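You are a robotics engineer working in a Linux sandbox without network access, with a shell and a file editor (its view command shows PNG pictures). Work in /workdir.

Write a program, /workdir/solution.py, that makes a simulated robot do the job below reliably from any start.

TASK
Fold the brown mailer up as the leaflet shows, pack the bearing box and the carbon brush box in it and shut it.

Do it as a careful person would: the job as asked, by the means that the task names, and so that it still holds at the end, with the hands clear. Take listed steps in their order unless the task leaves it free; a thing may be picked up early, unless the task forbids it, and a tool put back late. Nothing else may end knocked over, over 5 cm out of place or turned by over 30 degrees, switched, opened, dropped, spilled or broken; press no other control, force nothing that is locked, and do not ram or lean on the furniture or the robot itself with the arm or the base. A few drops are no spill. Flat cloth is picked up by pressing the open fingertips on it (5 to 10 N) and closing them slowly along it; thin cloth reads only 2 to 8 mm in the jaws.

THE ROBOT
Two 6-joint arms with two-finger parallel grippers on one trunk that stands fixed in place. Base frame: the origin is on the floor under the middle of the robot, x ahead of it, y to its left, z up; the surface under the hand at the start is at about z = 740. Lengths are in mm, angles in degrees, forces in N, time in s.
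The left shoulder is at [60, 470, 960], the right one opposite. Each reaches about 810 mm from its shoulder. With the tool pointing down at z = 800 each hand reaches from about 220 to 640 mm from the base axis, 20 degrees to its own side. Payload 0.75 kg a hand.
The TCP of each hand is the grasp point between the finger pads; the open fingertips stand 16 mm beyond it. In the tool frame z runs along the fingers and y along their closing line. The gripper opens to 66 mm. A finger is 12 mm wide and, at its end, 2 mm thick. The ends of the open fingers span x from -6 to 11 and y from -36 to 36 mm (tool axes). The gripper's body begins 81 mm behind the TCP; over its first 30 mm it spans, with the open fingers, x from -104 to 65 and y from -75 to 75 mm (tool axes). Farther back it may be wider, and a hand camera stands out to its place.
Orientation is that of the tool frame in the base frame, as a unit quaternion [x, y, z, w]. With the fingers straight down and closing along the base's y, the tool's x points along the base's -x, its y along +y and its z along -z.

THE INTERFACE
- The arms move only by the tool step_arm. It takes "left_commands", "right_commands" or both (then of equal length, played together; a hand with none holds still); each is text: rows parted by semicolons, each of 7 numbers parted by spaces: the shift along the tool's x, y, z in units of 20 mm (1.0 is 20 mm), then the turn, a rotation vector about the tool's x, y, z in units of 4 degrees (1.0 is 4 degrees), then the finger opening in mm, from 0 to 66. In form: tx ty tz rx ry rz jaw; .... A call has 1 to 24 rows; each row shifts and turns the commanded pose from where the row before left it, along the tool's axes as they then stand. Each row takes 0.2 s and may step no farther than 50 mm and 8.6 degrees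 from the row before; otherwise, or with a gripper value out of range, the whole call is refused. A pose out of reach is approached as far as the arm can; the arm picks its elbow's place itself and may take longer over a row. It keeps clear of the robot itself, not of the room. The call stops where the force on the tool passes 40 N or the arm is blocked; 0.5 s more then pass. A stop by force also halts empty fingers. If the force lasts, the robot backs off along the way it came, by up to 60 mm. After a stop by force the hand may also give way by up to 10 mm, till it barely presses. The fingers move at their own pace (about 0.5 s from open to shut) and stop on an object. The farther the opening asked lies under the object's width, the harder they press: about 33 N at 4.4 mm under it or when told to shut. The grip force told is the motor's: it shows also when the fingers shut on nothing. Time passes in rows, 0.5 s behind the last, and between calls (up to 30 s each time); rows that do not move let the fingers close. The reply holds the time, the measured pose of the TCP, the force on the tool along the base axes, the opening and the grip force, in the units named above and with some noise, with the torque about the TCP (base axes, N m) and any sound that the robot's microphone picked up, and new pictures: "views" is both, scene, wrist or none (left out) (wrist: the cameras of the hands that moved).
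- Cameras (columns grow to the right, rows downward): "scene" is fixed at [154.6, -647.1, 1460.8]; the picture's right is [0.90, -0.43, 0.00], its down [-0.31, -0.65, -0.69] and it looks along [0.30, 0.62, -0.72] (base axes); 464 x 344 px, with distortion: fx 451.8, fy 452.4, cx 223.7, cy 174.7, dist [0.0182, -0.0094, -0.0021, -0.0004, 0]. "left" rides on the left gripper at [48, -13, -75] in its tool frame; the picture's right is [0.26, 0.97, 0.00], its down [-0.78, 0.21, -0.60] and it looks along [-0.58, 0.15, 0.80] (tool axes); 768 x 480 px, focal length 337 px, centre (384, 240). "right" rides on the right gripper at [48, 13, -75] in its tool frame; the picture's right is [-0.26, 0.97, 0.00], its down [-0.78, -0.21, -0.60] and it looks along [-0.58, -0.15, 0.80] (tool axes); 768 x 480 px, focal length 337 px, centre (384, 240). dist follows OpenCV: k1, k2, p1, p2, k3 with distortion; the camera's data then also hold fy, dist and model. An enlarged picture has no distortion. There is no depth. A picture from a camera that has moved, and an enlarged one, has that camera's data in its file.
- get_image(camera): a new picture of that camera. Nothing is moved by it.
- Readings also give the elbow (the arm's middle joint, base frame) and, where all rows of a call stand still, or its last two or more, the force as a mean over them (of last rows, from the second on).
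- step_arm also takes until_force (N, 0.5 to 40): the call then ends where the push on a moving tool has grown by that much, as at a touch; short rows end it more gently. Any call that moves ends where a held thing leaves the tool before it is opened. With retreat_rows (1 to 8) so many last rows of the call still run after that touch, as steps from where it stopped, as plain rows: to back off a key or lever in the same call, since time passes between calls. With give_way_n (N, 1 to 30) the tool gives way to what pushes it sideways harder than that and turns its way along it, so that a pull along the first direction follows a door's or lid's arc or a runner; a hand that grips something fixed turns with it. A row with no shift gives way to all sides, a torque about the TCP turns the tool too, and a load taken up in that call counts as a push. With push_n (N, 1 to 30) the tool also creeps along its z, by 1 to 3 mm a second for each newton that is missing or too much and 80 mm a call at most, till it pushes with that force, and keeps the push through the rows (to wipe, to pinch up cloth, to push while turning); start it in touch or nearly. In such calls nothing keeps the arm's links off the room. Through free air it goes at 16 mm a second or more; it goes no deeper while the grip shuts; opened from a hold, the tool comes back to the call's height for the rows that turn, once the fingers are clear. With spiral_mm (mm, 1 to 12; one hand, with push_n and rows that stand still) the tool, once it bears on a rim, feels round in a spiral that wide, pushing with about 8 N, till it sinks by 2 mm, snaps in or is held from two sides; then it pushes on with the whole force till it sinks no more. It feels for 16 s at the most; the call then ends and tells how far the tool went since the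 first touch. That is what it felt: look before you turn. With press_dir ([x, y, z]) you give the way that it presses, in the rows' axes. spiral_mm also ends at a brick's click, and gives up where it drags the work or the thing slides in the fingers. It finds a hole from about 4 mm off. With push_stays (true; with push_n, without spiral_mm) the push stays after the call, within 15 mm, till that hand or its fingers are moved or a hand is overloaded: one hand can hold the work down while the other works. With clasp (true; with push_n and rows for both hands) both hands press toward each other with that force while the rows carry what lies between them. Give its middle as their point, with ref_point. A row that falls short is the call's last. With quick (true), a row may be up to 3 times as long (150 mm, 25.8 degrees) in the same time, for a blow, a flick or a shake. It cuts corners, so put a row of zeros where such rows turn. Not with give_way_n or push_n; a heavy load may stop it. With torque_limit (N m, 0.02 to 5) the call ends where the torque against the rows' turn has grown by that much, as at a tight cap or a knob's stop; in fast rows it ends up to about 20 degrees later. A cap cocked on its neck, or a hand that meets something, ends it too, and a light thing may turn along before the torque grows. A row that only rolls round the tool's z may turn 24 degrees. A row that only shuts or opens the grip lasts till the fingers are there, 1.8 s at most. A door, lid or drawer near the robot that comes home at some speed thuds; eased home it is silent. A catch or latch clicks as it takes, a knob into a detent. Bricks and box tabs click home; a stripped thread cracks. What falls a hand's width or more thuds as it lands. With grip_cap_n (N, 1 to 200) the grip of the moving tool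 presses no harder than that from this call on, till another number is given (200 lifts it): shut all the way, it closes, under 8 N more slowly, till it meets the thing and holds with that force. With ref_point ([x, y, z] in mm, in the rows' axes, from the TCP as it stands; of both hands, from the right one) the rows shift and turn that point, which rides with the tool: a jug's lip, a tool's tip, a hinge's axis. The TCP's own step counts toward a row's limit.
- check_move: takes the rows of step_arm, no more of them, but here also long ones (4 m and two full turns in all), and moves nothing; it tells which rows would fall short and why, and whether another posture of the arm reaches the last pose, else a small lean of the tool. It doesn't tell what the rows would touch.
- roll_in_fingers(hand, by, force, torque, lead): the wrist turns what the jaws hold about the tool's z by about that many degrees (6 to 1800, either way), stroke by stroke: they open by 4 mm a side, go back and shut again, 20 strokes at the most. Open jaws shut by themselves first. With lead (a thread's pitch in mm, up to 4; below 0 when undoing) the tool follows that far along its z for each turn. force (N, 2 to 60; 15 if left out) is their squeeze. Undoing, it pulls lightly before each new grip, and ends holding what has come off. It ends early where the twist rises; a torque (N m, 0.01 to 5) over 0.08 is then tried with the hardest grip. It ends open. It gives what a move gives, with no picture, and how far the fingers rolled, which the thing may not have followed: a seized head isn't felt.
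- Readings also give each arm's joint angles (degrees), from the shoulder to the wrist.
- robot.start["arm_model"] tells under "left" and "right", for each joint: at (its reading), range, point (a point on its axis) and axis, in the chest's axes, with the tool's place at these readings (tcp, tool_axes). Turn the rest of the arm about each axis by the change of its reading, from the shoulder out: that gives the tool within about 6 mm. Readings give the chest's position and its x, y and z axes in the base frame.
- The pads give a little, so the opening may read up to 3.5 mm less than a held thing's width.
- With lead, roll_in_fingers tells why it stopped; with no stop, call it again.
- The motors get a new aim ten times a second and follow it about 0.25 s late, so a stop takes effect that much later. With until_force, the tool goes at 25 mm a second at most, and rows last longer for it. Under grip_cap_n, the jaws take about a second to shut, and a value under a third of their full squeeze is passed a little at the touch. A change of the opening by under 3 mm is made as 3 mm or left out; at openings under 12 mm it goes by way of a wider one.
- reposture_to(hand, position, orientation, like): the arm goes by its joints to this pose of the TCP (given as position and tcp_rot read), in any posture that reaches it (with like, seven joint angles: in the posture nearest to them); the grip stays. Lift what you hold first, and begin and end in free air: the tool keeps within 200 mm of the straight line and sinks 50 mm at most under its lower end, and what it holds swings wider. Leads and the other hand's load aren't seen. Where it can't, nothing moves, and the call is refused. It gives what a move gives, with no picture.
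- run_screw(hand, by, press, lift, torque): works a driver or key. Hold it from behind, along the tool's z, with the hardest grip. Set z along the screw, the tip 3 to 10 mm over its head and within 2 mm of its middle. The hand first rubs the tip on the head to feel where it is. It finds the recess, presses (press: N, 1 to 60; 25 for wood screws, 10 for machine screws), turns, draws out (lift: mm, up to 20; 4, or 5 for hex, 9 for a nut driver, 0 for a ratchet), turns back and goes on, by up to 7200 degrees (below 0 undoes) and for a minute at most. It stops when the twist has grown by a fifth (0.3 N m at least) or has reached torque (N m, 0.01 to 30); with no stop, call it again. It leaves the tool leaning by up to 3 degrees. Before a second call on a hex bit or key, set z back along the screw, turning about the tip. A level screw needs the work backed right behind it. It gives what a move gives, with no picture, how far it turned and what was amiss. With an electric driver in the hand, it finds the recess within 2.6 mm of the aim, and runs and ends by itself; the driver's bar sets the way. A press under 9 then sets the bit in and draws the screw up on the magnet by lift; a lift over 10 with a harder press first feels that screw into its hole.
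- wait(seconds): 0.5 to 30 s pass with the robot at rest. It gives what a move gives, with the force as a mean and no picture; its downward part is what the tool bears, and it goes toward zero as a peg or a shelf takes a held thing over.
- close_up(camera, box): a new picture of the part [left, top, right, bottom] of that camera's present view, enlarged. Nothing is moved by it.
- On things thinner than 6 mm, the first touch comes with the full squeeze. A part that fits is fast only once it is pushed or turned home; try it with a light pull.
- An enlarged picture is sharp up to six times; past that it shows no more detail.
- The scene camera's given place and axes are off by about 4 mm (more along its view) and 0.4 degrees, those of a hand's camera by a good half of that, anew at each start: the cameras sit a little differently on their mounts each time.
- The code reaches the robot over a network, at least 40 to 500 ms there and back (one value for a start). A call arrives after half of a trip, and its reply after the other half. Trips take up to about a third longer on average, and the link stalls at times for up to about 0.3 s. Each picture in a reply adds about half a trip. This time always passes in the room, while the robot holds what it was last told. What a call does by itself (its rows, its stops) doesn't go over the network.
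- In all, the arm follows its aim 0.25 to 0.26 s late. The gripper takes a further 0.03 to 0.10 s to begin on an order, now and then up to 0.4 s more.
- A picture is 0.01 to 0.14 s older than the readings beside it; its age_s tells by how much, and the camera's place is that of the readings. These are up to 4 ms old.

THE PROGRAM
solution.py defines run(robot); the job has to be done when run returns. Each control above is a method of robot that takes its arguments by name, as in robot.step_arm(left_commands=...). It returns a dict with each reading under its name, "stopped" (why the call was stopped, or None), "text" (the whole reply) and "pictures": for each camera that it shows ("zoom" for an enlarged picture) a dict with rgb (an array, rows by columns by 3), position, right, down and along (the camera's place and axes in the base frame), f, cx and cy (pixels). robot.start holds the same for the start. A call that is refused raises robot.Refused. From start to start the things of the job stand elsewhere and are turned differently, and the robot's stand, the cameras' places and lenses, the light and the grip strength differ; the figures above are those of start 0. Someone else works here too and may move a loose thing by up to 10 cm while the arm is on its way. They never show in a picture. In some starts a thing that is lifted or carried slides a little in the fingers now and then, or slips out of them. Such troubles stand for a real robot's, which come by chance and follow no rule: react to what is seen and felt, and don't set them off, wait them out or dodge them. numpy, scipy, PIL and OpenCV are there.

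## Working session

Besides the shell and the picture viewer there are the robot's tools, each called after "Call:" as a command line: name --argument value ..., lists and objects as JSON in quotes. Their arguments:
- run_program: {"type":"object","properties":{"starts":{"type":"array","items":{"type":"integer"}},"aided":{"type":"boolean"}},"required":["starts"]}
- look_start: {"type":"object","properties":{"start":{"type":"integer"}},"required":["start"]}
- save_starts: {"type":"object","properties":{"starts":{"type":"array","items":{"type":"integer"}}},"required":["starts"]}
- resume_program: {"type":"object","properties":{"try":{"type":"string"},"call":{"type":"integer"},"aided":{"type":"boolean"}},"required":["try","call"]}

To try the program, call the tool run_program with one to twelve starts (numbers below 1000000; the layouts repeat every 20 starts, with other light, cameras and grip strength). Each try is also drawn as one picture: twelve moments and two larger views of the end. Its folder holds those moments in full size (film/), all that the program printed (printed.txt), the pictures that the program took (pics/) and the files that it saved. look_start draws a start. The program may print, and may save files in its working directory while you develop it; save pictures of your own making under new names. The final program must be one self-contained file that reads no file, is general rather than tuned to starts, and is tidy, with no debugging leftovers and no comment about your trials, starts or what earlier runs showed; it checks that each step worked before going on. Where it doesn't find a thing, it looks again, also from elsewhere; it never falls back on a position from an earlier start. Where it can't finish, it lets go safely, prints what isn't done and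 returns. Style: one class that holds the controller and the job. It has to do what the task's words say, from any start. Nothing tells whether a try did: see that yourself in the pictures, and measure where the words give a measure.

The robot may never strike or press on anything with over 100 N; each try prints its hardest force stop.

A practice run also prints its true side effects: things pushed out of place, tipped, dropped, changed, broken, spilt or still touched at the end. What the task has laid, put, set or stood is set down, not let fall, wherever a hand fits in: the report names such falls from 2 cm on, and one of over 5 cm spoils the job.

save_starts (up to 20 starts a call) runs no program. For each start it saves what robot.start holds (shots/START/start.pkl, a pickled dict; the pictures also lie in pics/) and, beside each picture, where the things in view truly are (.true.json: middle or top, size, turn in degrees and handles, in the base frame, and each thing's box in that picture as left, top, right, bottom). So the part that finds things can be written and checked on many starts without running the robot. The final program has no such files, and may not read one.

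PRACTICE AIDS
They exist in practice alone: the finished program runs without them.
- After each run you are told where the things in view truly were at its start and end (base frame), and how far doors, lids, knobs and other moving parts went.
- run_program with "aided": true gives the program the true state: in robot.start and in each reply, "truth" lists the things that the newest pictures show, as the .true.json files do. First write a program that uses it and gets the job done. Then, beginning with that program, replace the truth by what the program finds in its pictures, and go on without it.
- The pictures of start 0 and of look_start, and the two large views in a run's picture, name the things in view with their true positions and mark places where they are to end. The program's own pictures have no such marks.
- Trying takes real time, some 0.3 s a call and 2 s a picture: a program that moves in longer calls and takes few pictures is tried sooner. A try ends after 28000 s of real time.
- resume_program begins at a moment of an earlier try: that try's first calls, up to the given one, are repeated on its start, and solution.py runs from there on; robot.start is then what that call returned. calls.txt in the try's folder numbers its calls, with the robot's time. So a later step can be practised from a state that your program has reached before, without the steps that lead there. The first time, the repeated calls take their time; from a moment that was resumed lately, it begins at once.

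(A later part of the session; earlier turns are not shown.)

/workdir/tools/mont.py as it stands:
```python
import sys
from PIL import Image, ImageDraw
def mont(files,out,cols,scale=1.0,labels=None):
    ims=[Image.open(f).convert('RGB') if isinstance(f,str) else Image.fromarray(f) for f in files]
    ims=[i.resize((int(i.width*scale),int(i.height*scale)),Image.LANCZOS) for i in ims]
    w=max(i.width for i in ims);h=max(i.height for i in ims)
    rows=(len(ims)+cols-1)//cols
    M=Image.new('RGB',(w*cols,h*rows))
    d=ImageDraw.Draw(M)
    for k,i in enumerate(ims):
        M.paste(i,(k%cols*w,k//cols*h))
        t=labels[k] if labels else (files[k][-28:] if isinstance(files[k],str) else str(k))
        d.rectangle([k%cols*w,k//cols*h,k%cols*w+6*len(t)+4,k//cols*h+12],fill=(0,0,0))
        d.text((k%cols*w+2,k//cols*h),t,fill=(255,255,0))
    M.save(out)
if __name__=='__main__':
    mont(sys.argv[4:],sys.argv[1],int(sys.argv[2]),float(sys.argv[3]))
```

```bash
cd /workdir; cat src/1_head.py src/2_see.py; cat src/dev_hooks.py
```

```text
"""Folds the brown mailer, packs the bearing box and the carbon brush box in it and shuts it.

Lengths are in mm, angles in degrees, forces in N. The mailer's frame has its origin under the middle of its floor,
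X along its long side and Y toward its lid. Moves at the mailer are written for the right hand and mirrored for the left.
"""
import re
from contextlib import suppress
from functools import partial
from itertools import product

import cv2
import numpy as np
from scipy import ndimage

HANDS = ("left", "right")
OTHER = dict(left="right", right="left")
SIDE = dict(left=-1, right=1)
EX, EY, EZ = np.eye(3)
NO_FORCE = np.zeros(3)
TABLE = 740.0
# The edge of the robot's own stand (x and z).
STAND = 178.0, 833.0


class Failed(Exception):
    """Something did not go as meant."""


# -------------------------------------------------------------------- geometry

def vec(*values):
    return np.array(values, float)


def unit(v):
    return np.asarray(v, float) / np.linalg.norm(v)


def cos_sin(degrees):
    return np.cos(np.radians(degrees)), np.sin(np.radians(degrees))


def wrap(degrees):
    return (degrees + 180) % 360 - 180


def angle_from(a, b, axis):
    return np.degrees(np.arctan2(np.cross(a, b) @ axis, a @ b))


def turn(degrees):
    """Rotation matrix of a rotation vector."""
    return cv2.Rodrigues(np.radians(np.asarray(degrees, float)))[0]


def turn_of(R):
    """Rotation vector of a rotation matrix."""
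    if np.trace(R) > 2.9:
        w = vec(R[2, 1] - R[1, 2], R[0, 2] - R[2, 0], R[1, 0] - R[0, 1]) / 2
        s = np.linalg.norm(w)
        return np.degrees(w * (np.arcsin(s) / s if s > 1e-9 else 1))
    return np.degrees(cv2.Rodrigues(np.ascontiguousarray(R))[0].ravel())


def square(M):
    u, _, v = np.linalg.svd(np.asarray(M, float))
    return u @ v


def from_quaternion(q):
    q = unit(q) * (1 if q[3] >= 0 else -1)
    s = np.linalg.norm(q[:3])
    return turn(q[:3] / max(s, 1e-12) * np.degrees(2 * np.arctan2(s, q[3])))


def to_quaternion(R):
    w = np.radians(turn_of(R))
    a = np.linalg.norm(w)
    return np.r_[w / max(a, 1e-12) * np.sin(a / 2), np.cos(a / 2)]


def frame(R=np.eye(3), p=(0, 0, 0)):
    T = np.eye(4)
    T[:3, :3], T[:3, 3] = R, p
    return T


def on_bench(x, y, yaw):
    return frame(turn(EZ * yaw), (x, y, TABLE))


def place_of(T):
    return T[0, 3], T[1, 3], np.degrees(np.arctan2(T[1, 0], T[0, 0]))


def nudge(x):
    """Frame of a shift x[:3] and a turn x[3:6]."""
    return frame(turn(x[3:6]), x[:3])


def offset_of(T):
    return np.r_[T[:3, 3], turn_of(T[:3, :3])]


def inverse(T):
    return frame(T[:3, :3].T, -T[:3, :3].T @ T[:3, 3])


def apply(T, points):
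    return np.asarray(points, float) @ T[:3, :3].T + T[:3, 3]


def about(axis, point, degrees):
    R = turn(axis * degrees)
    return frame(R, point - R @ point)


def blend(A, B, f):
    return frame(A[:3, :3] @ turn(f * turn_of(A[:3, :3].T @ B[:3, :3])), A[:3, 3] + f * (B[:3, 3] - A[:3, 3]))


def near(A, B, mm, degrees):
    gap = offset_of(inverse(A) @ B)
    return np.linalg.norm(gap[:3] / mm) < 1 and np.linalg.norm(gap[3:]) < degrees


def heading(azimuth, tilt):
    """Direction that leans by tilt from straight down toward azimuth."""
    (c, s), (down, out) = cos_sin(azimuth), cos_sin(tilt)
    return vec(out * c, out * s, -down)


def lean(azimuth, tilt):
    """Way of the fingers when the wrist lies toward azimuth from their tips, tilt from straight above."""
    return heading(azimuth + 180, tilt)


def aim(z, x):
    """Axes with z as given and x as near as can be to the one given."""
    y = unit(np.cross(z, x))
    return np.stack([np.cross(y, unit(z)), y, unit(z)], 1)


def above(waypoint, up, back=0):
    """The waypoint raised, and drawn back along the fingers, without its push."""
    return frame(p=up * EZ) @ waypoint[0] @ frame(p=-back * EZ), waypoint[1], NO_FORCE


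def looking(hand, eye, target, up):
    """Waypoint from which the hand's camera, at eye and on top, sees the target between the open fingertips."""
    mount = MOUNT[hand][:3, 3]
    R = aim(np.subtract(target, eye), up) @ aim(TIP - mount, EX).T
    return frame(R, eye - R @ mount), 66, NO_FORCE


def keys_from(keys, start):
    """The rows from where their first number passes start, led by a row for that place."""
    first = [np.interp(start, [key[0] for key in keys], column) for column in zip(*keys)]
    return [(start, *first[1:])] + [key for key in keys if key[0] > start + 3]


# -------------------------------------------------------------------- the gripper and the arms

JOINTS = [0, 1, 3, 4, 5, 6]
TIP = vec(5, 0, 16)
WRIST = vec(0, 0, -184)
# The gripper as blocks in the tool's frame (x, y and z from and to): fingers, rail, two cameras and wrist.
BLOCKS = np.array([(-8, 16, -40, 40, -10, 16), (-27, 29, -60, 60, -72, -10), (-30, 30, -75, 75, -103, -72),
                   (38, 65, -28, 28, -98, -68), (-118, -30, -21, 21, -140, -90), (-35, 35, -38, 38, -215, -103)], float)
SHELL = np.array([(x, y, z) for b in BLOCKS
                  for x in np.linspace(*b[:2], 3) for y in np.linspace(*b[2:4], 4) for z in np.linspace(*b[4:], 3)])
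BODY = SHELL[72:180]
MOUNT = {hand: frame(aim([-0.5777, -0.1548 * s, 0.8014], [-0.2588 * s, 0.9659, 0]), [47.6, 12.8 * s, -74.5])
         for hand, s in SIDE.items()}
# Spread of an arm's errors: joint zeros, foot, camera mount, length of upper arm and forearm.
ARM_SPREAD = np.r_[1.5, 1.0, 1.0, 3, 3, 3, 4, 4, 4, 0.5, 0.5, 0.5, 3, 3, 3, 0.25, 0.25, 0.25, 1.5, 1.5]
# How far each joint sags and how far its friction holds it back: unloaded, and for each N m of load.
SAG = np.array([[0, 0.135, 0, 0, 0, -0.1], [0, 0.136, 0.074, 0.54, 0.26, 3.7]])
FRICTION = np.array([[0.19, 0.546, 0.46, 0.2, 0.23, 0.23], [0, 0.066, 0, 0, 0.08, 0]])
# Stiffness of the joints, N m a degree.
STIFFNESS = np.radians([130.0, 265.0, 250.0, 60.0, 115.0, 30.0])
# The force reading, friction included, that a push is kept under.
MOST_READING = 36.0
# From where the right camera views the blank to calibrate its arm: the eye, the spot that it sees from the blank's
# middle, and the azimuth of the picture's top.
VANTAGES = [((450, -300, 290), (-30, -90), 135), ((230, -270, 170), (-30, 0), 165), ((340, -40, 170), (90, -30), -165),
            ((260, -50, 190), (90, -90), -60), ((270, -210, 170), (90, -90), -30), ((280, 70, 290), (90, -30), 30),
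            ((400, 10, 160), (-30, 0), 30), ((450, -260, 150), (-30, 0), -75)]


# -------------------------------------------------------------------- the things

BOARD = 3.0
# The right half of the blank: for each panel the one it hangs on, a point of its crease, the way it lies from there,
# and its outline.
HALF_BLANK = {
    "floor": (None, (0, 0), (0, 0), [(93.2, -56.5), (93.2, 56.5)]),
    "front": ("floor", (0, -56.5), (0, -1), [(2, -100.7), (7.6, -103.8), (10.8, -111.4), (90, -111.4), (90, -56.5)]),
    "back": ("floor", (0, 56.5), (0, 1), [(90, 56.5), (90, 111.7)]),
    "lid": ("back", (0, 111.7), (0, 1), [(82, 111.7), (82, 221.1)]),
    "tuck": ("lid", (0, 221.1), (0, 1), [(77.3, 221.1), (77.3, 247.5), (75.6, 256), (70.8, 263), (63.7, 267.8), (55.3, 269.8)]),
    "wing": ("lid", (82, 0), (1, 0), [(82, 114.3), (89, 115.3), (96, 118.5), (104, 125.5), (114, 137), (127.5, 160.5),
                                      (127.5, 198), (82, 214.5)]),
    "front ear": ("front", (90, 0), (1, 0), [(90, -109), (116.5, -107.5), (142, -93.5), (142, -63.5), (138, -59.6), (90, -59.6)]),
    "back ear": ("back", (90, 0), (1, 0), [(90, 59.6), (138, 59.6), (142, 63.5), (142, 93.5), (116.5, 107.5), (90, 109)]),
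    "outer": ("floor", (93.2, 0), (1, 0), [(93.2, -57.7), (148.3, -57.7), (148.3, 57.7), (93.2, 57.7)]),
    "top": ("outer", (148.3, 0), (1, 0), [(148.3, -54), (155.1, -53.6), (155.1, 53.6), (148.3, 54)]),
    "inner": ("top", (155.1, 0), (1, 0), [(155.1, -53.6), (207.4, -50.7), (207.4, -41), (210.2, -40), (210.2, -20), (207.4, -19),
                                          (207.4, 19), (210.2, 20), (210.2, 40), (207.4, 41), (207.4, 50.7), (155.1, 53.6)]),
}


def blank_panels():
    """All panels by name, each after the one it hangs on: (parent, point of the crease, its axis, outline)."""
    panels = {}
    for name, (parent, point, way, outline) in HALF_BLANK.items():
        right = np.array([(x, y, 0.63 * BOARD) for x, y in outline])
        left = (right * (-1, 1, 1))[::-1]
        if not way[0]:
            panels[name] = parent, vec(*point, BOARD / 2), np.cross((*way, 0), EZ), np.r_[right, left]
            continue
        for hand, corners in zip(HANDS, (left, right)):
            panels[f"{hand} {name}"] = (parent if parent in panels else f"{hand} {parent}",
                                        vec(SIDE[hand] * point[0], 0, BOARD / 2), -SIDE[hand] * EY, corners)
    return panels


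def make_shape(panels, thickness, colour):
    """A thing of hinged slabs, with its corners, points along its edges and points all over it, each led by its slab's number."""
    names, corners, edges, spots = list(panels), [], [], []
    carries = np.eye(len(names))
    for k, (parent, _, _, outline) in enumerate(panels.values()):
        if parent:
            carries[k] += carries[names.index(parent)]
        middle = outline.mean(0)
        for a, b in zip(outline, np.roll(outline, -1, 0)):
            length = np.linalg.norm(b - a)
            n = max(1, int(length / 4))
            corners.append((k, *a))
            edges += [(k, *(a + (b - a) * (i + 0.5) / n), *unit(b - a)) for i in range(n)]
            spots += [(k, *(middle + (p - middle) * f)) for p in np.linspace(a, b, int(length / 22) + 2)[1:] for f in (0.5, 1)]
    return dict(panels=panels, thickness=thickness, colour=colour, carries=carries,
                corners=np.array(corners), edges=np.array(edges), spots=np.array(spots))


def small_box(width, length, height, colour):
    outline = np.array([(x * width, y * length, height) for x, y in ((1, -1), (1, 1), (-1, 1), (-1, -1))]) / 2
    return make_shape({"body": (None, np.zeros(3), np.zeros(3), outline)}, height, colour) | dict(size=vec(width, length, height))


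MAILER = make_shape(blank_panels(), BOARD, "brown")
# For each small box its shape, the hand on whose side it lies and its place on the mailer's floor.
GOODS = {"bearing box": (small_box(52, 52, 18, "blue"), "left", (-27, 3)),
         "carbon brush box": (small_box(42, 85, 17, "orange"), "right", (34, 4))}


def fold(angles, shape=MAILER):
    """For each panel, the frame that takes it from the flat blank to where these angles of the creases put it."""
    frames = {}
    for name, (parent, point, axis, _) in shape["panels"].items():
        frames[name] = frames[parent] @ about(axis, point, angles.get(name, 0.0)) if parent else np.eye(4)
    return frames


def placed(frames, rows):
    """The points in rows, each moved by the frame whose number leads its row."""
    T = np.array(list(frames))[rows[:, 0].astype(int)]
    return np.einsum("nij,nj->ni", T[:, :3, :3], rows[:, 1:4]) + T[:, :3, 3]


def surface(angles):
    return placed(fold(angles).values(), MAILER["spots"])


# -------------------------------------------------------------------- pictures

def project(view, points):
    d = (np.asarray(points, float) - view["eye"][:3, 3]) @ view["eye"][:3, :3]
    z = np.maximum(d[..., 2], 15.0)
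    x, y = d[..., 0] / z, d[..., 1] / z
    if view.get("dist") is not None and len(view["dist"]) == 5:
        k1, k2, p1, p2, k3 = view["dist"]
        r = np.minimum(x * x + y * y, 2.0)
        s = 1 + r * (k1 + r * (k2 + r * k3))
        x, y = x * s + 2 * p1 * x * y + p2 * (r + 2 * x * x), y * s + p1 * (r + 2 * y * y) + 2 * p2 * x * y
    return np.stack([view["cx"] + view["f"] * x, view["cy"] + view.get("fy", view["f"]) * y], -1)


def sample(image, uv, outside=0.0):
    return ndimage.map_coordinates(image, [uv[..., 1], uv[..., 0]], order=1, cval=outside)


def bench_grid(step, height=0):
    """Points all over the part of the bench that the hands can reach."""
    return np.stack(np.meshgrid(np.arange(210, 621, step), np.arange(-560, 561, step), TABLE + height, indexing="ij"), -1)[:, :, 0]


def colours_at(view, points):
    return np.stack([sample(view["rgb"][..., k], project(view, points)) for k in range(3)], 1)


def bench_colour(view):
    """Colour of the grey bench in a camera's picture: the cooler of the two that make up the middle of the bench."""
    points = bench_grid(6).reshape(-1, 3)
    colours = colours_at(view, points[np.abs(points[:, 1]) < 270])
    colours = colours[colours.max(1) > 0.45 * np.percentile(colours.max(1), 95)]
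    warmth = np.log((colours[:, 0] + 5) / (colours[:, 2] + 5))
    card = np.percentile(warmth, 85)
    return np.median(colours[np.abs(warmth - card + 0.47) < 0.15], 0)


def cluttered(views, points):
    """The share of these points of the bench that none of the views shows to be bare."""
    colours = np.array([np.log((colours_at(view, points) + 6) / (view["grey"] + 6)) for view in views])
    return ((np.ptp(colours, axis=2) > 0.12) | (colours.mean(2) < -0.8)).all(0).sum() / max(len(points), 1)


def tint(view, colour):
    """Adds to the view how far each pixel has that colour, where that can't be told, and a small picture of votes.

    The small boxes' colours are taken against their surroundings, and their labels and glare count as paint too."""
    def stands_out(values):
        small = cv2.resize(np.clip(128 + 80 * (values - values.mean()), 0, 255).astype(np.uint8), None, fx=0.25, fy=0.25)
        ground = cv2.medianBlur(small, 2 * int(13 * view["f"] / (view["eye"][2, 3] - TABLE)) + 1)
        return values - values.mean() - (cv2.resize(ground, values.shape[::-1]) - 128.0) / 80

    if colour not in view:
        rgb = cv2.GaussianBlur(view["rgb"], (0, 0), 0.8) * (view["grey"].mean() / view["grey"]).astype(np.float32)
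        red, green, blue = np.log(rgb + 6).transpose(2, 0, 1)
        light = rgb.max(2) / np.percentile(rgb[::4, ::4].max(2), 85)
        if colour == "brown":
            hue = paint = np.clip((red - blue - 0.06) / 0.42, 0, 1)
        else:
            yellow = np.maximum(green - blue - 2.5 * np.maximum(red - green, 0), 0)
            hue = np.clip((stands_out(red - green) - yellow - 0.05) / 0.28 if colour == "orange" else (blue - red - 0.1) / 0.55, 0, 1)
            paint = np.clip(hue + np.clip((stands_out(blue) - 0.12) / 0.35, 0, 1), 0, 1)
        dark = (light < 0.2) | (light < 0.42) & (np.abs(red - blue) < 0.4)
        dark = cv2.morphologyEx(dark.astype(np.uint8), cv2.MORPH_OPEN, np.ones((5, 5)))
        view[colour] = dict(hue=hue, paint=paint, hidden=cv2.dilate(dark, np.ones((7, 7))).astype(np.float32),
                            votes=cv2.resize(np.where(dark, 0, 2 * paint - 1), None, fx=0.25, fy=0.25, interpolation=cv2.INTER_AREA))
    return view[colour]


def shadow(view, shape, frames, scale):
    """Mask of where the thing shows in the picture, at that scale."""
    mask = np.zeros(np.round(np.array(view["rgb"].shape[:2]) * scale).astype(int), np.uint8)
    slabs = shape["corners"][:, 0].astype(int)
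    middle, half = placed(frames, shape["corners"]), frames[slabs, :3, 2] * shape["thickness"] / 2
    corners = np.round(((project(view, np.r_[middle + half, middle - half]) + 0.5) * scale - 0.5) * 8).astype(np.int32)
    for face in np.split(corners, np.flatnonzero(np.diff(np.r_[slabs, slabs + len(frames)])) + 1):
        cv2.fillPoly(mask, [face], 1, shift=3)
    return mask


def contour(view, shape, frames):
    """The points of the thing's edges that stand out against the background: slab, place, pixel and outward normal."""
    slabs = shape["edges"][:, 0].astype(int)
    middle, turns = placed(frames, shape["edges"]), frames[slabs, :3, :3]
    along = project(view, middle + np.einsum("nij,nj->ni", turns, shape["edges"][:, 4:])) - project(view, middle)
    across = along[:, ::-1] * (1, -1) / (np.linalg.norm(along, axis=1, keepdims=True) + 1e-9)
    half = turns[:, :, 2] * shape["thickness"] / 2
    half *= np.sign(((project(view, middle + half) - project(view, middle)) * across).sum(1))[:, None]
    slabs, points, normals = np.r_[slabs, slabs], np.r_[middle + half, middle - half], np.r_[across, -across]
    uv, mask, hidden = project(view, points), shadow(view, shape, frames, 2), tint(view, shape["colour"])["hidden"]
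    blocked = sum(sample(mask, 2 * (uv + d * normals) + 0.5, 1) + sample(hidden, uv + (d - 2) * normals, 1) for d in (1, 4))
    return [values[blocked == 0] for values in (slabs, points, uv, normals)]


def edge_gaps(paint, uv, normals, reach):
    """How far along each normal the colour ends, and whether it clearly does."""
    steps = np.arange(-reach - 1, reach + 1.01, 0.5)
    profile = sample(paint, uv[:, None] + steps[:, None] * normals[:, None])
    fall, steps = profile[:, :-4] - profile[:, 4:], steps[2:-2]
    best = (fall * (1 - 0.4 * np.abs(steps) / reach)).argmax(1)
    peak = np.maximum(fall - 0.5 * fall[np.arange(len(uv)), best, None], 0) * (np.abs(steps - steps[best, None]) < 2.1)
    return peak @ steps / (peak.sum(1) + 1e-9), peak.max(1, initial=0) > 0.08


def locate(shape, views, pose, spread, angles=None, pivot=None, search=True):
    """Fits a thing to pictures, first by its area and then by its edges.

    spread tells how far off the guess may be: shift and turn about the pivot, then each crease. Gives the pose, the
    angles, the share of the edges that were found in their place, and the information on the pose."""
    names = list(shape["panels"])
    pivot = pose if pivot is None else pivot
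    guess = np.r_[np.zeros(6), [(angles or {}).get(name, 0.0) for name in names]]
    spread = np.r_[spread, np.zeros(len(guess) - len(spread))] + 1e-3
    x = guess.copy()

    def frames_of(x):
        return pivot @ nudge(x) @ inverse(pivot) @ pose @ np.array(list(fold(dict(zip(names, x[6:])), shape).values()))

    def score(x):
        frames = frames_of(x)
        votes = sum((tint(view, shape["colour"])["votes"] * shadow(view, shape, frames, 0.25)).sum() for view in views)
        return votes - np.abs((x - guess) / spread) @ np.where(np.arange(len(x)) < 6, 1.5, 6)

    best = score(x)
    for part, count in ((0.5, 5), (0.5, 5), (0.25, 2), (0.12, 1), (0.12, 1), (0.06, 1)) if search else ():
        for step in np.diag(part * spread)[spread > 2.5]:
            best, x = max([(best, x)] + [(score(x + k * step), x + k * step) for k in range(-count, count + 1) if k],
                          key=lambda found: found[0])

    hinges = np.array([(k, *point, *axis) for k, (_, point, axis, _) in enumerate(shape["panels"].values())])
    for reach in (12, 9, 6, 4, 3, 2.5) if search else (5, 4, 3, 2.5):
        frames, base = frames_of(x), pivot @ nudge(x)
        hinge_points, hinge_axes = placed(frames, hinges), np.einsum("nij,nj->ni", frames[:, :3, :3], hinges[:, 4:])
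        rows, gaps, found = [], [], []
        for view in views:
            slabs, points, uv, normals = contour(view, shape, frames)
            slope = np.stack([((project(view, points + e) - uv) * normals).sum(1) for e in np.eye(3)], 1)
            swing = (np.cross(points[:, None] - hinge_points, slope[:, None]) * hinge_axes).sum(2) * shape["carries"][slabs]
            rows.append(np.c_[slope @ pivot[:3, :3], np.radians(np.c_[np.cross(points - base[:3, 3], slope) @ pivot[:3, :3], swing])])
            gap, clear = edge_gaps(view[shape["colour"]]["paint"], uv, normals, reach)
            gaps.append(gap)
            found.append(clear)
        J, gaps, found = np.concatenate(rows), np.concatenate(gaps), np.concatenate(found)
        misses = gaps
        for _ in range(4):
            weights = found / (1 + (4 * misses / reach) ** 2)
            information = J.T @ (J * weights[:, None]) + np.diag(spread ** -2.0)
            step = np.linalg.solve(information, J.T @ (weights * gaps) + (guess - x) / spread ** 2)
            misses = gaps - J @ step
        x = x + step
    share = (found & (np.abs(misses) < 1.5)).sum() / max(len(found), 0.05 * len(shape["edges"]), 20)
    return frames_of(x)[0], dict(zip(names, x[6:])), share, information[:6, :6]


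def spot(shape, view, height, guess=None):
    """Finds a small box that lies at that height over the bench by its coloured rim, near the guess if there is one."""
    width, length, top = shape["size"]
    grid = bench_grid(2, height + top)
    hue = sample(tint(view, shape["colour"])["hue"], project(view, grid))
    weight = 1 if guess is None else 3.3 * (np.linalg.norm((grid - guess[:3, 3])[..., :2], axis=2) < 24)
    patch = np.stack(np.mgrid[-70:71:2, -70:71:2], -1)
    found = []
    for yaw in range(0, 90 if width == length else 180, 10):
        out = (np.abs(patch @ turn(EZ * yaw)[:2, :2]) - (width / 2, length / 2)).max(2)
        zones = (np.abs(out + 1.5) < 1.6, 1), (np.abs(out - 13) < 4, -1), (out < -12, -0.4)
        match = weight * cv2.filter2D(hue, -1, sum(sign * zone / zone.sum() for zone, sign in zones))
        found.append((match.max(), *grid.reshape(-1, 3)[match.argmax(), :2], yaw))
    match, *place = max(found)
    pose, _, share, _ = locate(shape, [view], frame(p=EZ * height) @ on_bench(*place), [4, 4, 0, 0, 0, 6], search=False)
    return pose if match > 0.4 and share > (0.6 if guess is None else 0.42) else None


import os, pickle, time
NAMES = {'front wall': 'front', 'back wall': 'back', 'lid': 'lid', 'tuck flap': 'tuck'}
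for s_ in HANDS:
    NAMES.update({s_ + ' ' + a: s_ + ' ' + b for a, b in (('front ear', 'front ear'), ('back ear', 'back ear'), ('outer wall', 'outer'), ('wall top', 'top'), ('inner wall', 'inner'), ('lid wing', 'wing'))})
NAMES = {'brown mailer ' + k: v for k, v in NAMES.items()}
def short(n): return ''.join(w[0] for w in n.split()) if ' ' in n else n[0].upper()
def fmt(v, n=0): return '(' + ','.join(f'{x:.{n}f}' for x in v) + ')'
def note(*a):
    with open('dev.txt', 'a') as f: _print(*a, file=f)
_print = print
def print(*a):
    note('PRINT', *a); _print(*a)
class Dev(MailerPacker):
    worked = None; ncall = 0; W = np.eye(4); stage = ''; op = ''; depth = 0
    def call(s, name, **a):
        try: r = super().call(name, **a)
        except s.robot.Refused as e: note('REFUSED', name, fmt(a.get('like', [])), e); raise
        s.ncall += 1
        for t in r.get('truth') or []:
            if r.get('pictures'): s.truth[t['name']] = dict(t, call=s.ncall)
        if 'out of reach' in r.get('text', ''): note('  ', s.ncall, r['text'][r['text'].index('out of reach'):][:200].split('\n')[0])
        if r.get('heard') or r.get('stopped'): note('  ', s.ncall, r.get('heard') or '', r.get('stopped') or '')
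        with open('log.pkl', 'ab') as f:
            pickle.dump(dict(n=s.ncall, name=name, op=s.op, args=a, reply={k: v for k, v in r.items() if k not in ('pictures', 'text', 'truth')}, box=s.box, goal=dict(s.goal), force=dict(s.force),
                             tool={h: s.tool(h) for h in HANDS}, aimed={h: s.aimed(h) for h in HANDS}, jaw=dict(s.jaw)), f)
        return r
    def save(s, rgb, kind, **meta):
        os.makedirs('my', exist_ok=True); f = f'my/{s.ncall:04d}_{kind}'
        cv2.imwrite(f + '.jpg', np.ascontiguousarray(np.asarray(rgb)[:, :, ::-1]).astype(np.uint8), [cv2.IMWRITE_JPEG_QUALITY, 97, cv2.IMWRITE_JPEG_SAMPLING_FACTOR, cv2.IMWRITE_JPEG_SAMPLING_FACTOR_444])
        pickle.dump(dict(meta, box=s.box, angles=dict(s.angles), seen=dict(s.seen), truth=dict(s.truth), W=s.W, op=s.op, n=s.ncall, worked=s.worked, parked=list(s.parked), goods=dict(s.goods)), open(f + '.pkl', 'wb'))
    def picture(s, hand):
        v = super().picture(hand); s.save(v['rgb'], hand, view={k: x for k, x in v.items() if k != 'rgb'}, q=s.joints(hand), errors=s.errors[hand], tool=s.tool(hand)); return v
    def true_place(s, name='brown mailer'):
        t = s.truth[name]; return s.W @ on_bench(*t['centre'][:2], t['yaw'])
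    def peek(s, tag=''):
        c = s.scene; v = dict(c, eye=frame(square(np.array([c['right'], c['down'], c['along']]).T), c['position'])); P = apply(s.box, (0, 20, 50)); u = project(v, P); w = 230 * c['f'] / np.linalg.norm(P - v['eye'][:3, 3])
        r = s.call('close_up', camera='scene', box=[int(x) for x in (max(0, u[0] - w), max(0, u[1] - w * .75), min(464, u[0] + w), min(344, u[1] + w * .75))])
        s.save(r['pictures']['zoom']['rgb'], 'zoom')
        if s.truth:
            B = inverse(s.box); t = s.truth['brown mailer']
            note('   peek', s.ncall, tag, ' '.join(f"{short(v)}{s.truth[k]['now']:.0f}" for k, v in NAMES.items() if s.truth.get(k, {}).get('call') == s.ncall), 'box', fmt(np.array(place_of(B @ s.true_place()))), 'tilt', t['tilt'],
                 *[f"{h[0]}F{fmt(B[:3, :3] @ s.reply[h + '_force'])} w{s.reply[h + '_grip_width']:.0f} err{fmt(B[:3, :3] @ apply(s.tool(h) - s.aimed(h), TIP))}" for h in HANDS if h not in s.parked])
    def sweep(s, hand, pose, keys, step=10):
        if s.op not in OPT.get('peek', '').split(','): return super().sweep(hand, pose, keys, step)
        for a, b in zip(keys, keys[1:]): super().sweep(hand, pose, [a, b], step); s.peek(fmt(b[:5]))
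    def calibrate(s):
        super().calibrate()
        if s.truth: s.W = np.eye(4); s.W = s.box @ inverse(s.true_place())
        note('  errors', fmt(s.errors['left'], 1), fmt(s.errors['right'], 1), 'W', fmt(place_of(s.W), 1))
    def look(s, worked=()):
        n0 = s.ncall; expected = dict(s.angles); trouble = None
        s.worked = list(worked)
        try: super().look(worked)
        except Failed as e:
            if not OPT.get('truth'): raise
            note('  LOOK FAILED'); s.survey(); s.box = s.true_place()
        s.worked = None
        text = f'  look {s.ncall} t{s.reply["time_s"]:.0f} ' + fmt(place_of(s.box)) + (' off' + fmt(place_of(inverse(s.true_place()) @ s.box), 1) if s.truth else '')
        text += ' ROCKED' * s.rocked
        for k, v in NAMES.items():
            t = s.truth.get(k); fresh = t and t['call'] > n0
            if v in worked or (fresh and abs(t['now'] - s.angles[v]) > 4) or (not fresh and abs(expected[v] - s.angles[v]) > 4): text += f" {short(v)}{s.angles[v]:.0f}" + (f"/{t['now']:.0f}" if fresh else '/?')
        note(text)
    def spot_note(s, name):
        if s.goods.get(name) is not None and name in s.truth:
            d = np.array(place_of(inverse(s.true_place(name)) @ s.goods[name])); d[2] = (d[2] + 45) % 90 - 45
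            note('  ', name, fmt(place_of(s.goods[name])), 'off', fmt(d, 1), 'age', s.ncall - s.truth[name]['call'])
    def find(s, name): super().find(name); s.spot_note(name)
    def is_packed(s, name):
        ok = super().is_packed(name)
        note('   packed?', name, ok, 'truly', fmt(place_of(inverse(s.box) @ s.true_place(name)), 1) if name in s.truth else ''); s.spot_note(name); return ok
    def choose_sites(s): super().choose_sites(); note('   lead', s.lead)
    def attempt(s, action, worked=()):
        s.op = getattr(action, 'func', action).__name__
        d = {k: v for k, v in s.__dict__.items() if k not in ('robot', 'views', 'bench')}; d['reply'] = {k: v for k, v in s.reply.items() if k != 'pictures'}
        os.makedirs('state', exist_ok=True); pickle.dump(d, open(f'state/{s.ncall}.pkl', 'wb'))
        note(f'[{s.ncall}]', s.op, *[a for a in getattr(action, 'args', ()) if isinstance(a, str)], *[short(w) for w in worked], f'try{s.tries}')
        super().attempt(action, worked)
STAGES = ['prepare', 'raise_walls', 'turn_ears_in', 'roll_sides', 'pack', 'close']
def staged(name):
    def f(s):
        if s.stage and STAGES.index(name) < STAGES.index(s.stage): return
        if STAGES.index(name) > STAGES.index(OPT.get('last', 'close')): raise Failed('dev stop')
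        s.stage = name; getattr(MailerPacker, name)(s)
    return f
for n_ in STAGES: setattr(Dev, n_, staged(n_))
def run(robot):
    t = time.process_time()
    if OPT.get('resume'):
        folder, n = next(r.split('/') for r in OPT['resume'].split(',') if r.split('/')[0].split('_')[1] == os.getcwd().split('_')[-1])
        s = Dev.__new__(Dev); s.__dict__.update(pickle.load(open(f'/workdir/runs/{folder}/state/{n}.pkl', 'rb')))
        s.robot = robot; s.reply.update(robot.start); s.bench = []
        for k, v in MailerPacker(type('R', (), dict(start=pickle.load(open('/workdir/shots/17/start.pkl', 'rb'))))).__dict__.items(): s.__dict__.setdefault(k, v)
        s.survey()
    else:
        s = Dev(robot); s.truth = {t['name']: dict(t, call=0) for t in robot.start.get('truth', [])}; s.scene = {k: v for k, v in robot.start['pictures']['scene'].items() if k != 'rgb'}
    try:
        exec(OPT.get('do', 's.run()'))
    except Exception:
        import traceback; print(traceback.format_exc()[-900:])
    note('cpu', round(time.process_time() - t), 'time', s.reply['time_s'], 'calls', s.ncall)
```

```bash
cd /workdir; for n in 30 34 38; do echo == $n; head -30 runs/075_start$n/dev.txt | cut -c1-220; done; cat tools/lg.py; ls runs/075_start30 runs/075_start30/film
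```

```text
== 30
[0] calibrate try0
  errors (-1.1,0.0,-0.5,2.7,0.7,-4.8,0.5,0.4,-1.1,-0.2,0.1,0.0,-1.3,-0.3,1.5,-0.1,0.2,0.0,-0.4,-0.4) (0.0,-0.4,-0.1,0.9,-1.1,2.4,-0.5,-0.4,-2.1,0.1,0.5,-0.0,-0.1,-1.4,3.4,-0.1,-0.0,0.0,-1.2,-0.4) W (1.5,-3.7,0.7)
  look 74 t86 (345,-132,-91) off(-0.3,-0.1,-0.0)
[74] start_crease B try0
  look 104 t126 (335,-133,-92) off(0.2,0.1,-0.4) B9/9
[104] start_crease B try1
   132 thud 
PRINT Trouble: the mailer can't be made out
PRINT Trouble: the mailer can't be made out
PRINT Stopped, as the mailer is lost from sight. Not done: starting the creases, raising the front and back walls, turning the ears in, rolling the side walls over, packing the two boxes, shutting the lid.
cpu 11 time 194.1 calls 157
== 34
[0] calibrate try0
  errors (-1.1,0.6,-0.0,3.5,0.7,-0.2,0.6,-0.2,3.7,-0.3,-0.6,0.1,-2.7,0.3,3.7,0.2,0.1,0.0,-0.0,-0.6) (0.2,0.8,0.0,-0.7,-0.1,-0.6,-0.6,0.2,4.9,0.0,-0.7,-0.1,-3.3,-1.6,1.3,-0.0,-0.1,-0.0,-1.2,-0.6) W (-4.1,-3.8,0.3)
  look 74 t92 (342,-103,-85) off(-0.6,0.0,0.0)
[74] start_crease B try0
   98  stopped in row 3 (right hand): the held thing left the tool; the commanded pose is now the measured one
PRINT Trouble: the mailer can't be made out
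PRINT Trouble: the mailer can't be made out
PRINT Stopped, as the mailer is lost from sight. Not done: starting the creases, raising the front and back walls, turning the ears in, rolling the side walls over, packing the two boxes, shutting the lid.
cpu 8 time 164.7 calls 128
== 38
[0] calibrate try0
  errors (-0.1,-0.2,-0.0,0.8,-0.6,1.1,0.3,-1.1,-1.2,-0.0,0.1,0.1,-0.2,0.5,-2.4,-0.0,-0.0,-0.0,-1.0,-0.9) (0.6,0.2,0.0,-1.8,-0.8,-0.1,-0.3,1.1,-0.3,0.0,-0.3,-0.1,1.5,-0.2,-2.9,0.0,0.1,-0.0,0.2,-0.6) W (0.1,2.6,-0.5)
  look 74 t110 (349,138,-93) off(0.1,-0.4,-0.0)
[74] start_crease B try0
  look 100 t149 (338,138,-92) off(1.1,-0.3,0.3) B0/?
[100] start_crease B try1
  look 125 t188 (327,138,-91) off(0.5,-0.2,0.1) B0/?
[125] start_crease B try2
  look 156 t237 (320,139,-91) off(0.8,-0.6,0.6) B9/?
[156] start_crease B try3
PRINT Trouble: the mailer can't be made out
PRINT Trouble: the mailer can't be made out
PRINT Stopped, as the mailer is lost from sight. Not done: starting the creases, raising the front and back walls, turning the ears in, rolling the side walls over, packing the two boxes, shutting the lid.
cpu 12 time 325.0 calls 211
"""lg.py RUNFOLDER from to : per call, for hands that moved: tip in mailer frame, miss, force felt, push, jaw, width, grip"""
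import sys,pickle,glob
exec(open('/workdir/src/1_head.py').read())
def load(run):
    d=glob.glob(f'/workdir/runs/{run}*')[0]; L=[]
    with open(d+'/log.pkl','rb') as f:
        while True:
            try: L.append(pickle.load(f))
            except EOFError: return L
def f(v,n=0): return '('+','.join(f'{x:.{n}f}' for x in v)+')'
if __name__=='__main__':
  for e in load(sys.argv[1]):
    if int(sys.argv[2])<=e['n']<=int(sys.argv[3]) and (e['name'] not in('get_image','close_up','wait') or e['args'].get('seconds',0)>1):
        r=e['reply']; B=inverse(e['box']); t=f"{e['n']} {r['time_s']:.0f} {e['name'][:4]}"
        for h in HANDS:
            if h+'_commands' in e['args'] or e['args'].get('hand')==h or (len(sys.argv)>4 and e['name']!='get_image'):
                t+=f" {h[0]}{f(apply(B@e['tool'][h],TIP))} e{f(B[:3,:3]@apply(e['tool'][h]-e['aimed'][h],TIP),1)} F{f(B[:3,:3]@r[h+'_force'])} p{f(B[:3,:3]@e['force'][h])} j{e['jaw'][h]:.0f}/{r[h+'_grip_width']:.1f} g{r[h+'_finger_force']:.0f}"
        print(t,(r.get('stopped') or '')[:50],r.get('heard') or '')
runs/075_start30:
calls.txt
dev.txt
film
film.png
log.pkl
my
pics
printed.txt
solution.py
state

runs/075_start30/film:
00_0s.png
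01_17s.png
02_28s.png
03_47s.png
04_64s.png
05_76s.png
06_95s.png
07_107s.png
08_127s.png
09_150s.png
10_168s.png
11_194s.png
```

```bash
cd /workdir; python3 tools/lg.py 075_start30 74 135; echo; python3 tools/lg.py 075_start34 74 106; echo;  python3 tools/lg.py 075_start38 74 100; python3 tools/lg.py 075_start38 156 190
```

```text
75 88 repo r(102,81,111) e(0.1,-0.5,-0.4) F(3,-2,0) p(0,0,0) j66/66.0 g0  
76 90 step r(102,82,111) e(-0.2,0.3,-0.1) F(2,-2,0) p(0,0,0) j64/66.0 g0  
77 91 step r(102,81,10) e(0.1,0.1,1.1) F(-1,0,1) p(0,0,0) j64/66.0 g0  
80 94 step r(102,73,2) e(0.4,0.7,-0.5) F(-2,5,-0) p(0,0,-4) j64/66.0 g0  
81 96 step r(102,73,2) e(0.5,-0.4,-0.2) F(3,-4,4) p(0,0,-4) j64/66.0 g0  
82 97 step r(103,74,1) e(0.9,0.3,-0.7) F(-2,5,23) p(0,0,-20) j64/65.8 g0  
83 98 step r(103,73,2) e(1.1,-0.2,-0.6) F(-4,10,24) p(0,-4,-23) j54/65.0 g16  
84 100 step r(104,70,3) e(1.8,-3.6,-0.9) F(-3,11,16) p(0,-4,-24) j59/64.5 g19  
85 101 step r(104,69,5) e(2.1,-3.7,-0.6) F(-4,11,20) p(0,-4,-31) j59/64.2 g18  
86 102 step r(104,68,7) e(2.3,-4.0,-0.9) F(-4,12,23) p(0,-4,-35) j58/64.0 g17  
87 103 step r(104,68,9) e(2.4,-3.9,-0.6) F(-6,13,24) p(0,-4,-38) j58/63.8 g17  
88 105 step r(105,67,11) e(2.6,-4.2,-0.3) F(-5,12,23) p(0,-4,-38) j57/63.2 g16  
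89 107 step r(105,66,12) e(2.9,-4.4,-0.6) F(-4,12,24) p(0,-4,-38) j57/62.8 g16  
90 108 step r(105,65,14) e(3.1,-4.4,-0.4) F(-2,9,28) p(0,-4,-38) j57/62.2 g15  
91 110 step r(105,65,16) e(3.3,-4.0,-0.5) F(-3,11,22) p(0,-4,-38) j56/60.0 g9  
92 111 step r(105,64,16) e(3.2,-4.0,-1.2) F(-1,9,27) p(0,-4,-38) j55/57.5 g9  
93 113 step r(105,62,18) e(3.4,-4.1,-0.7) F(-3,11,23) p(0,-4,-38) j55/57.0 g7  
94 114 step r(105,60,19) e(2.6,-5.1,-1.5) F(3,-4,23) p(0,-4,-38) j54/53.5 g0  
95 116 step r(104,62,20) e(1.9,-3.6,-0.6) F(4,-6,10) p(0,0,-14) j58/57.2 g0  
96 117 step r(102,66,29) e(0.4,0.9,1.0) F(1,-1,-2) p(0,0,0) j58/57.8 g0  
97 118 step r(101,68,60) e(-0.6,-0.1,-0.0) F(1,-0,-2) p(0,0,0) j59/57.8 g0  
98 120 step r(102,74,121) e(0.1,0.1,-0.2) F(-0,-1,-3) p(0,0,0) j62/62.8 g0  
99 123 repo r(165,2,267) e(-0.3,0.1,0.5) F(-1,4,-1) p(0,0,0) j62/62.8 g0  
100 124 step r(165,1,267) e(-0.1,-0.8,0.5) F(-1,4,-0) p(0,0,0) j66/65.8 g0  
105 129 repo r(102,81,112) e(0.0,-0.6,0.4) F(3,-4,1) p(0,0,0) j66/65.8 g0  
106 130 step r(102,82,112) e(-0.3,0.2,0.0) F(3,-2,0) p(0,0,0) j64/65.8 g0  
107 132 step r(102,81,8) e(-0.2,-0.4,-0.1) F(-1,1,2) p(0,0,0) j64/65.8 g0  
110 134 step r(102,81,8) e(-0.0,0.1,-0.3) F(2,-3,-0) p(0,0,0) j64/65.8 g0  
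111 136 step r(103,74,2) e(0.7,1.9,-0.3) F(-2,6,-0) p(0,0,-4) j64/66.0 g0  
112 137 step r(103,73,2) e(0.8,-0.8,-0.0) F(3,-6,5) p(0,0,-4) j64/65.5 g0  
113 138 step r(103,73,1) e(1.2,-0.5,-0.7) F(-1,3,24) p(0,0,-20) j64/65.2 g0  
114 140 step r(104,72,2) e(1.5,-1.7,-0.5) F(-3,9,16) p(0,-4,-22) j54/57.5 g11  
115 141 step r(104,71,3) e(1.7,-1.9,-0.9) F(-3,11,18) p(0,-4,-28) j51/55.0 g13  
116 142 step r(104,70,5) e(2.3,-3.3,-1.0) F(-4,11,21) p(0,-4,-34) j51/54.8 g13  
117 143 step r(105,68,6) e(2.7,-4.1,-1.5) F(-4,12,22) p(0,-4,-37) j51/54.5 g12  
118 144 step r(105,68,8) e(2.9,-4.5,-1.6) F(-4,10,25) p(0,-4,-38) j50/54.5 g12  
119 146 step r(105,67,9) e(3.5,-4.7,-2.0) F(-5,12,22) p(0,-4,-38) j50/54.0 g10  
120 147 step r(106,66,11) e(3.7,-4.5,-2.0) F(-4,10,24) p(0,-4,-38) j50/52.5 g11  
121 148 step r(106,65,13) e(4.1,-4.4,-1.9) F(-5,10,24) p(0,-4,-38) j49/52.2 g10  
122 149 step r(106,64,14) e(4.0,-4.7,-2.3) F(-5,12,22) p(0,-4,-38) j48/52.0 g10  
123 150 step r(106,63,15) e(4.0,-5.0,-2.5) F(-2,10,25) p(0,-4,-38) j48/51.5 g8  
124 152 step r(106,60,16) e(4.4,-6.2,-2.7) F(-0,4,21) p(0,-4,-38) j47/49.8 g7  
125 153 step r(106,61,17) e(3.7,-4.5,-2.8) F(2,-3,21) p(0,-4,-38) j47/48.5 g3  
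126 154 step r(105,61,18) e(3.2,-3.4,-3.0) F(2,-0,21) p(0,-4,-38) j46/47.8 g12  
127 155 step r(106,60,20) e(3.7,-3.0,-3.0) F(1,1,19) p(0,-4,-38) j45/47.5 g16  
128 157 step r(105,61,20) e(3.1,-1.7,-2.6) F(3,-2,8) p(0,0,-14) j52/50.8 g0  
129 158 step r(102,64,31) e(0.5,1.2,-0.0) F(1,-1,-3) p(0,0,0) j52/51.5 g0  
130 159 step r(102,66,62) e(-0.3,0.3,-0.5) F(0,-0,-2) p(0,0,0) j58/57.5 g0  
131 162 step r(103,73,122) e(1.3,-1.0,-0.9) F(0,-1,-4) p(0,0,0) j62/61.5 g0  
132 165 repo r(164,13,267) e(-0.3,0.1,0.5) F(-1,4,-2) p(0,0,0) j62/61.5 g0  thud
133 166 step r(165,12,267) e(0.0,-0.7,0.9) F(-1,3,-1) p(0,0,0) j66/65.5 g0  

75 94 repo r(102,81,112) e(-0.1,-0.3,0.2) F(3,-4,0) p(0,0,0) j66/65.9 g0  
76 96 step r(102,82,112) e(-0.4,0.4,0.2) F(3,-3,0) p(0,0,0) j64/65.9 g0  
77 97 step r(103,81,10) e(0.5,-0.7,1.2) F(0,-0,1) p(0,0,0) j64/65.9 g0  
80 100 step r(102,82,9) e(-0.5,0.7,0.1) F(2,-5,0) p(0,0,0) j64/65.9 g0  
81 100 step r(102,81,8) e(-0.1,-0.1,-0.9) F(-2,4,-0) p(0,0,0) j64/65.9 g0  
82 101 step r(103,81,8) e(1.0,-0.6,-0.8) F(-0,1,-2) p(0,0,0) j64/65.9 g0  
83 104 step r(103,74,2) e(1.2,1.5,-0.1) F(-1,7,1) p(0,0,-4) j64/65.9 g0  
84 105 step r(103,73,2) e(1.3,-0.1,-0.2) F(3,-4,5) p(0,0,-4) j64/65.9 g0  
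85 106 step r(103,73,1) e(1.0,-0.0,-0.7) F(-3,6,22) p(0,0,-20) j64/65.7 g0  
86 107 step r(103,73,2) e(1.1,-0.5,-0.8) F(-4,13,26) p(-0,-4,-23) j54/65.1 g16  
87 109 step r(104,70,4) e(1.8,-3.3,-0.6) F(-3,9,17) p(-0,-4,-24) j59/64.7 g15  
88 110 step r(104,69,5) e(1.9,-4.3,-0.7) F(-4,12,21) p(-0,-4,-30) j59/64.5 g15  
89 112 step r(104,68,7) e(2.2,-4.2,-0.7) F(-5,12,22) p(-0,-4,-34) j58/64.3 g16  
90 113 step r(104,68,9) e(2.1,-4.3,-0.5) F(-3,13,25) p(-0,-4,-36) j58/63.8 g15  
91 115 step r(104,67,11) e(2.2,-4.7,-0.5) F(-4,12,25) p(-0,-4,-37) j58/63.4 g15  
92 117 step r(104,66,13) e(2.4,-4.7,-0.3) F(-4,12,28) p(-0,-4,-38) j57/63.0 g15  
93 118 step r(104,65,15) e(2.4,-4.7,0.0) F(-4,10,28) p(-0,-4,-38) j57/62.4 g16  
94 120 step r(104,64,16) e(2.4,-4.5,-0.3) F(-3,9,26) p(-0,-4,-37) j56/60.9 g10  
95 121 step r(105,64,17) e(2.7,-4.0,-0.7) F(-4,13,24) p(-0,-4,-37) j56/58.8 g9  
96 122 step r(105,63,18) e(2.9,-4.0,-0.6) F(-2,8,31) p(-0,-4,-38) j55/58.4 g8  
97 123 step r(105,60,20) e(3.0,-5.1,-0.7) F(-3,9,23) p(-0,-4,-36) j54/56.7 g8  
98 125 step r(105,63,20) e(2.8,-1.4,-1.8) F(-1,1,6) p(-0,-4,-38) j54/52.3 g0 stopped in row 3 (right hand): the held thing left 
99 127 step r(105,63,20) e(0.2,0.0,0.2) F(-3,6,18) p(0,0,-14) j56/54.0 g0  
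100 128 step r(106,62,24) e(1.2,-0.8,-3.6) F(-1,1,-3) p(0,0,0) j56/56.5 g0  
101 129 step r(104,65,56) e(2.0,-1.6,-5.5) F(1,-1,-3) p(0,0,0) j58/59.4 g1  
102 132 step r(105,72,117) e(2.9,-1.7,-5.6) F(2,-4,-1) p(0,0,0) j62/62.6 g0  
103 134 repo r(193,-18,266) e(-0.2,-0.5,0.2) F(-0,4,-1) p(0,0,0) j62/62.6 g0  
104 136 step r(193,-18,267) e(-0.2,-0.5,0.4) F(-0,-0,-1) p(0,0,0) j66/65.5 g0  

75 114 repo l(-102,80,111) e(-0.0,-1.1,-0.5) F(-3,-4,0) p(0,0,0) j66/66.0 g0  
76 115 step l(-102,81,111) e(0.2,-0.4,-0.4) F(-3,-3,-0) p(0,0,0) j64/66.0 g0  
77 117 step l(-103,81,8) e(-0.6,-0.2,-0.2) F(1,1,1) p(0,0,0) j64/66.0 g0  
80 120 step l(-102,80,7) e(-0.4,-1.2,-1.3) F(-1,-1,-2) p(0,0,0) j64/66.0 g0  
81 121 step l(-101,84,10) e(1.2,2.4,2.1) F(1,2,-3) p(0,0,0) j64/66.0 g0  
82 122 step l(-102,81,9) e(0.5,-0.3,0.1) F(1,1,1) p(0,0,0) j64/66.0 g0  
83 125 step l(-103,73,3) e(-1.0,1.0,0.2) F(3,6,-1) p(0,0,-4) j64/66.0 g0  
84 126 step l(-103,73,3) e(-0.6,-0.4,0.3) F(-2,-4,4) p(0,0,-4) j64/65.8 g0  
85 128 step l(-103,73,1) e(-0.7,-0.3,-0.5) F(2,6,21) p(0,0,-20) j64/65.6 g0  
86 129 step l(-103,72,2) e(-1.0,-0.8,-0.5) F(2,12,26) p(-0,-4,-23) j54/64.8 g16  
87 131 step l(-103,69,3) e(-1.3,-4.0,-0.7) F(2,9,18) p(-0,-4,-24) j59/64.6 g15  
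88 132 step l(-104,68,5) e(-1.7,-4.5,-0.8) F(3,11,18) p(-0,-4,-29) j58/64.4 g14  
89 134 step l(-104,68,7) e(-1.8,-4.6,-0.8) F(4,11,22) p(-0,-4,-35) j58/64.3 g13  
90 135 step l(-104,65,8) e(-2.3,-7.2,-1.7) F(3,9,24) p(-0,-4,-37) j58/55.9 g0  
91 137 step l(-104,68,10) e(-1.7,-4.1,-0.0) F(-2,-4,2) p(0,0,-14) j60/59.8 g0  
92 139 step l(-103,72,17) e(-0.5,-0.2,-0.2) F(0,1,-2) p(0,0,0) j60/59.8 g0  
93 140 step l(-102,75,49) e(-0.2,-0.1,-0.5) F(-1,-1,-3) p(0,0,0) j63/62.7 g0  
94 142 step l(-102,76,115) e(0.2,-0.2,-0.3) F(0,-1,-2) p(0,0,0) j64/62.7 g0  
95 145 repo l(-159,-13,267) e(0.1,0.2,0.6) F(1,3,0) p(0,0,0) j64/62.7 g0  
96 146 step l(-159,-13,267) e(-0.2,-0.3,1.2) F(-0,3,-0) p(0,0,0) j66/65.8 g0  
157 241 repo l(-102,81,112) e(0.1,-0.2,0.1) F(-3,-4,1) p(0,0,0) j66/66.0 g0  
158 242 step l(-101,82,112) e(0.7,0.8,0.3) F(-2,-3,0) p(0,0,0) j64/66.0 g0  
159 244 step l(-102,81,9) e(0.3,0.1,0.3) F(2,0,2) p(0,0,0) j64/66.0 g0  
162 247 step l(-102,81,7) e(-0.3,-0.6,-1.2) F(-1,-2,-0) p(0,0,0) j64/66.0 g0  
163 248 step l(-101,83,9) e(0.8,1.4,1.1) F(-1,-1,-2) p(0,0,0) j64/66.0 g0  
164 249 step l(-100,82,10) e(2.2,1.2,1.1) F(3,4,-2) p(0,0,0) j64/66.0 g0  
165 252 step l(-102,73,2) e(-0.4,0.6,0.0) F(3,4,-0) p(0,0,-4) j64/66.0 g0  
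166 253 step l(-102,73,3) e(-0.2,-0.5,0.1) F(-4,-6,5) p(0,0,-4) j64/65.5 g0  
167 255 step l(-103,73,1) e(-0.5,-0.2,-0.7) F(2,5,19) p(0,0,-20) j64/65.5 g0  
168 257 step l(-103,72,2) e(-0.7,-0.8,-0.6) F(4,11,25) p(0,-4,-24) j54/58.7 g13  
169 258 step l(-103,71,4) e(-0.8,-1.8,-0.5) F(2,9,15) p(0,-4,-26) j52/58.5 g12  
170 260 step l(-103,70,5) e(-1.4,-3.4,-0.9) F(4,11,18) p(0,-4,-32) j52/58.1 g11  
171 261 step l(-104,68,7) e(-1.8,-4.2,-1.0) F(5,12,22) p(0,-4,-38) j52/57.8 g14  
172 263 step l(-104,68,8) e(-1.9,-4.4,-1.2) F(4,13,23) p(0,-4,-38) j52/57.5 g13  
173 264 step l(-104,67,10) e(-2.2,-4.8,-1.1) F(4,11,23) p(0,-4,-38) j51/57.1 g12  
174 266 step l(-104,66,12) e(-2.4,-4.8,-1.2) F(5,12,22) p(0,-4,-38) j51/56.8 g11  
175 267 step l(-105,65,13) e(-2.9,-5.2,-1.7) F(4,10,22) p(0,-4,-38) j50/54.7 g10  
176 269 step l(-105,64,14) e(-3.0,-5.2,-1.9) F(2,7,27) p(0,-4,-38) j50/54.2 g10  
177 270 step l(-105,63,16) e(-3.0,-4.6,-1.8) F(2,11,20) p(0,-4,-38) j49/53.0 g10  
178 272 step l(-105,62,17) e(-2.5,-4.2,-1.9) F(-1,3,21) p(0,-4,-38) j49/51.7 g6  
179 274 step l(-104,62,18) e(-2.2,-3.4,-1.8) F(0,3,18) p(0,-4,-38) j48/50.8 g4  
180 275 step l(-105,62,19) e(-2.5,-2.3,-2.5) F(1,6,16) p(0,-4,-38) j47/48.6 g4  
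181 277 step l(-105,61,20) e(-2.5,-1.3,-2.6) F(1,7,16) p(0,-4,-38) j46/48.1 g6  
182 279 step l(-104,61,21) e(-2.1,-1.4,-1.5) F(-2,-0,2) p(0,0,-14) j52/51.7 g0  
183 280 step l(-101,64,33) e(0.8,1.4,2.2) F(-1,-1,-4) p(0,0,0) j52/52.0 g0  
184 282 step l(-101,67,64) e(1.3,1.4,1.2) F(1,-2,-4) p(0,0,0) j58/58.1 g0  
185 284 step l(-103,74,124) e(-0.9,1.0,0.7) F(0,-0,-2) p(0,0,0) j62/62.2 g0  
186 288 repo l(-158,21,269) e(0.5,-0.1,2.4) F(0,3,-1) p(0,0,0) j62/62.1 g0  
187 289 step l(-158,21,269) e(0.6,-0.5,2.4) F(-1,3,-1) p(0,0,0) j66/66.0 g0  
```

```bash
cd /workdir; python3 tools/mont.py view/m.png 3 1.0 runs/075_start30/film/08* runs/075_start30/film/09* runs/075_start30/film/10* runs/075_start34/film/08* runs/075_start34/film/09* runs/075_start34/film/10* runs/075_start38/film/09* runs/075_start38/film/10* runs/075_start38/film/11*
```

```text
(no output)
```

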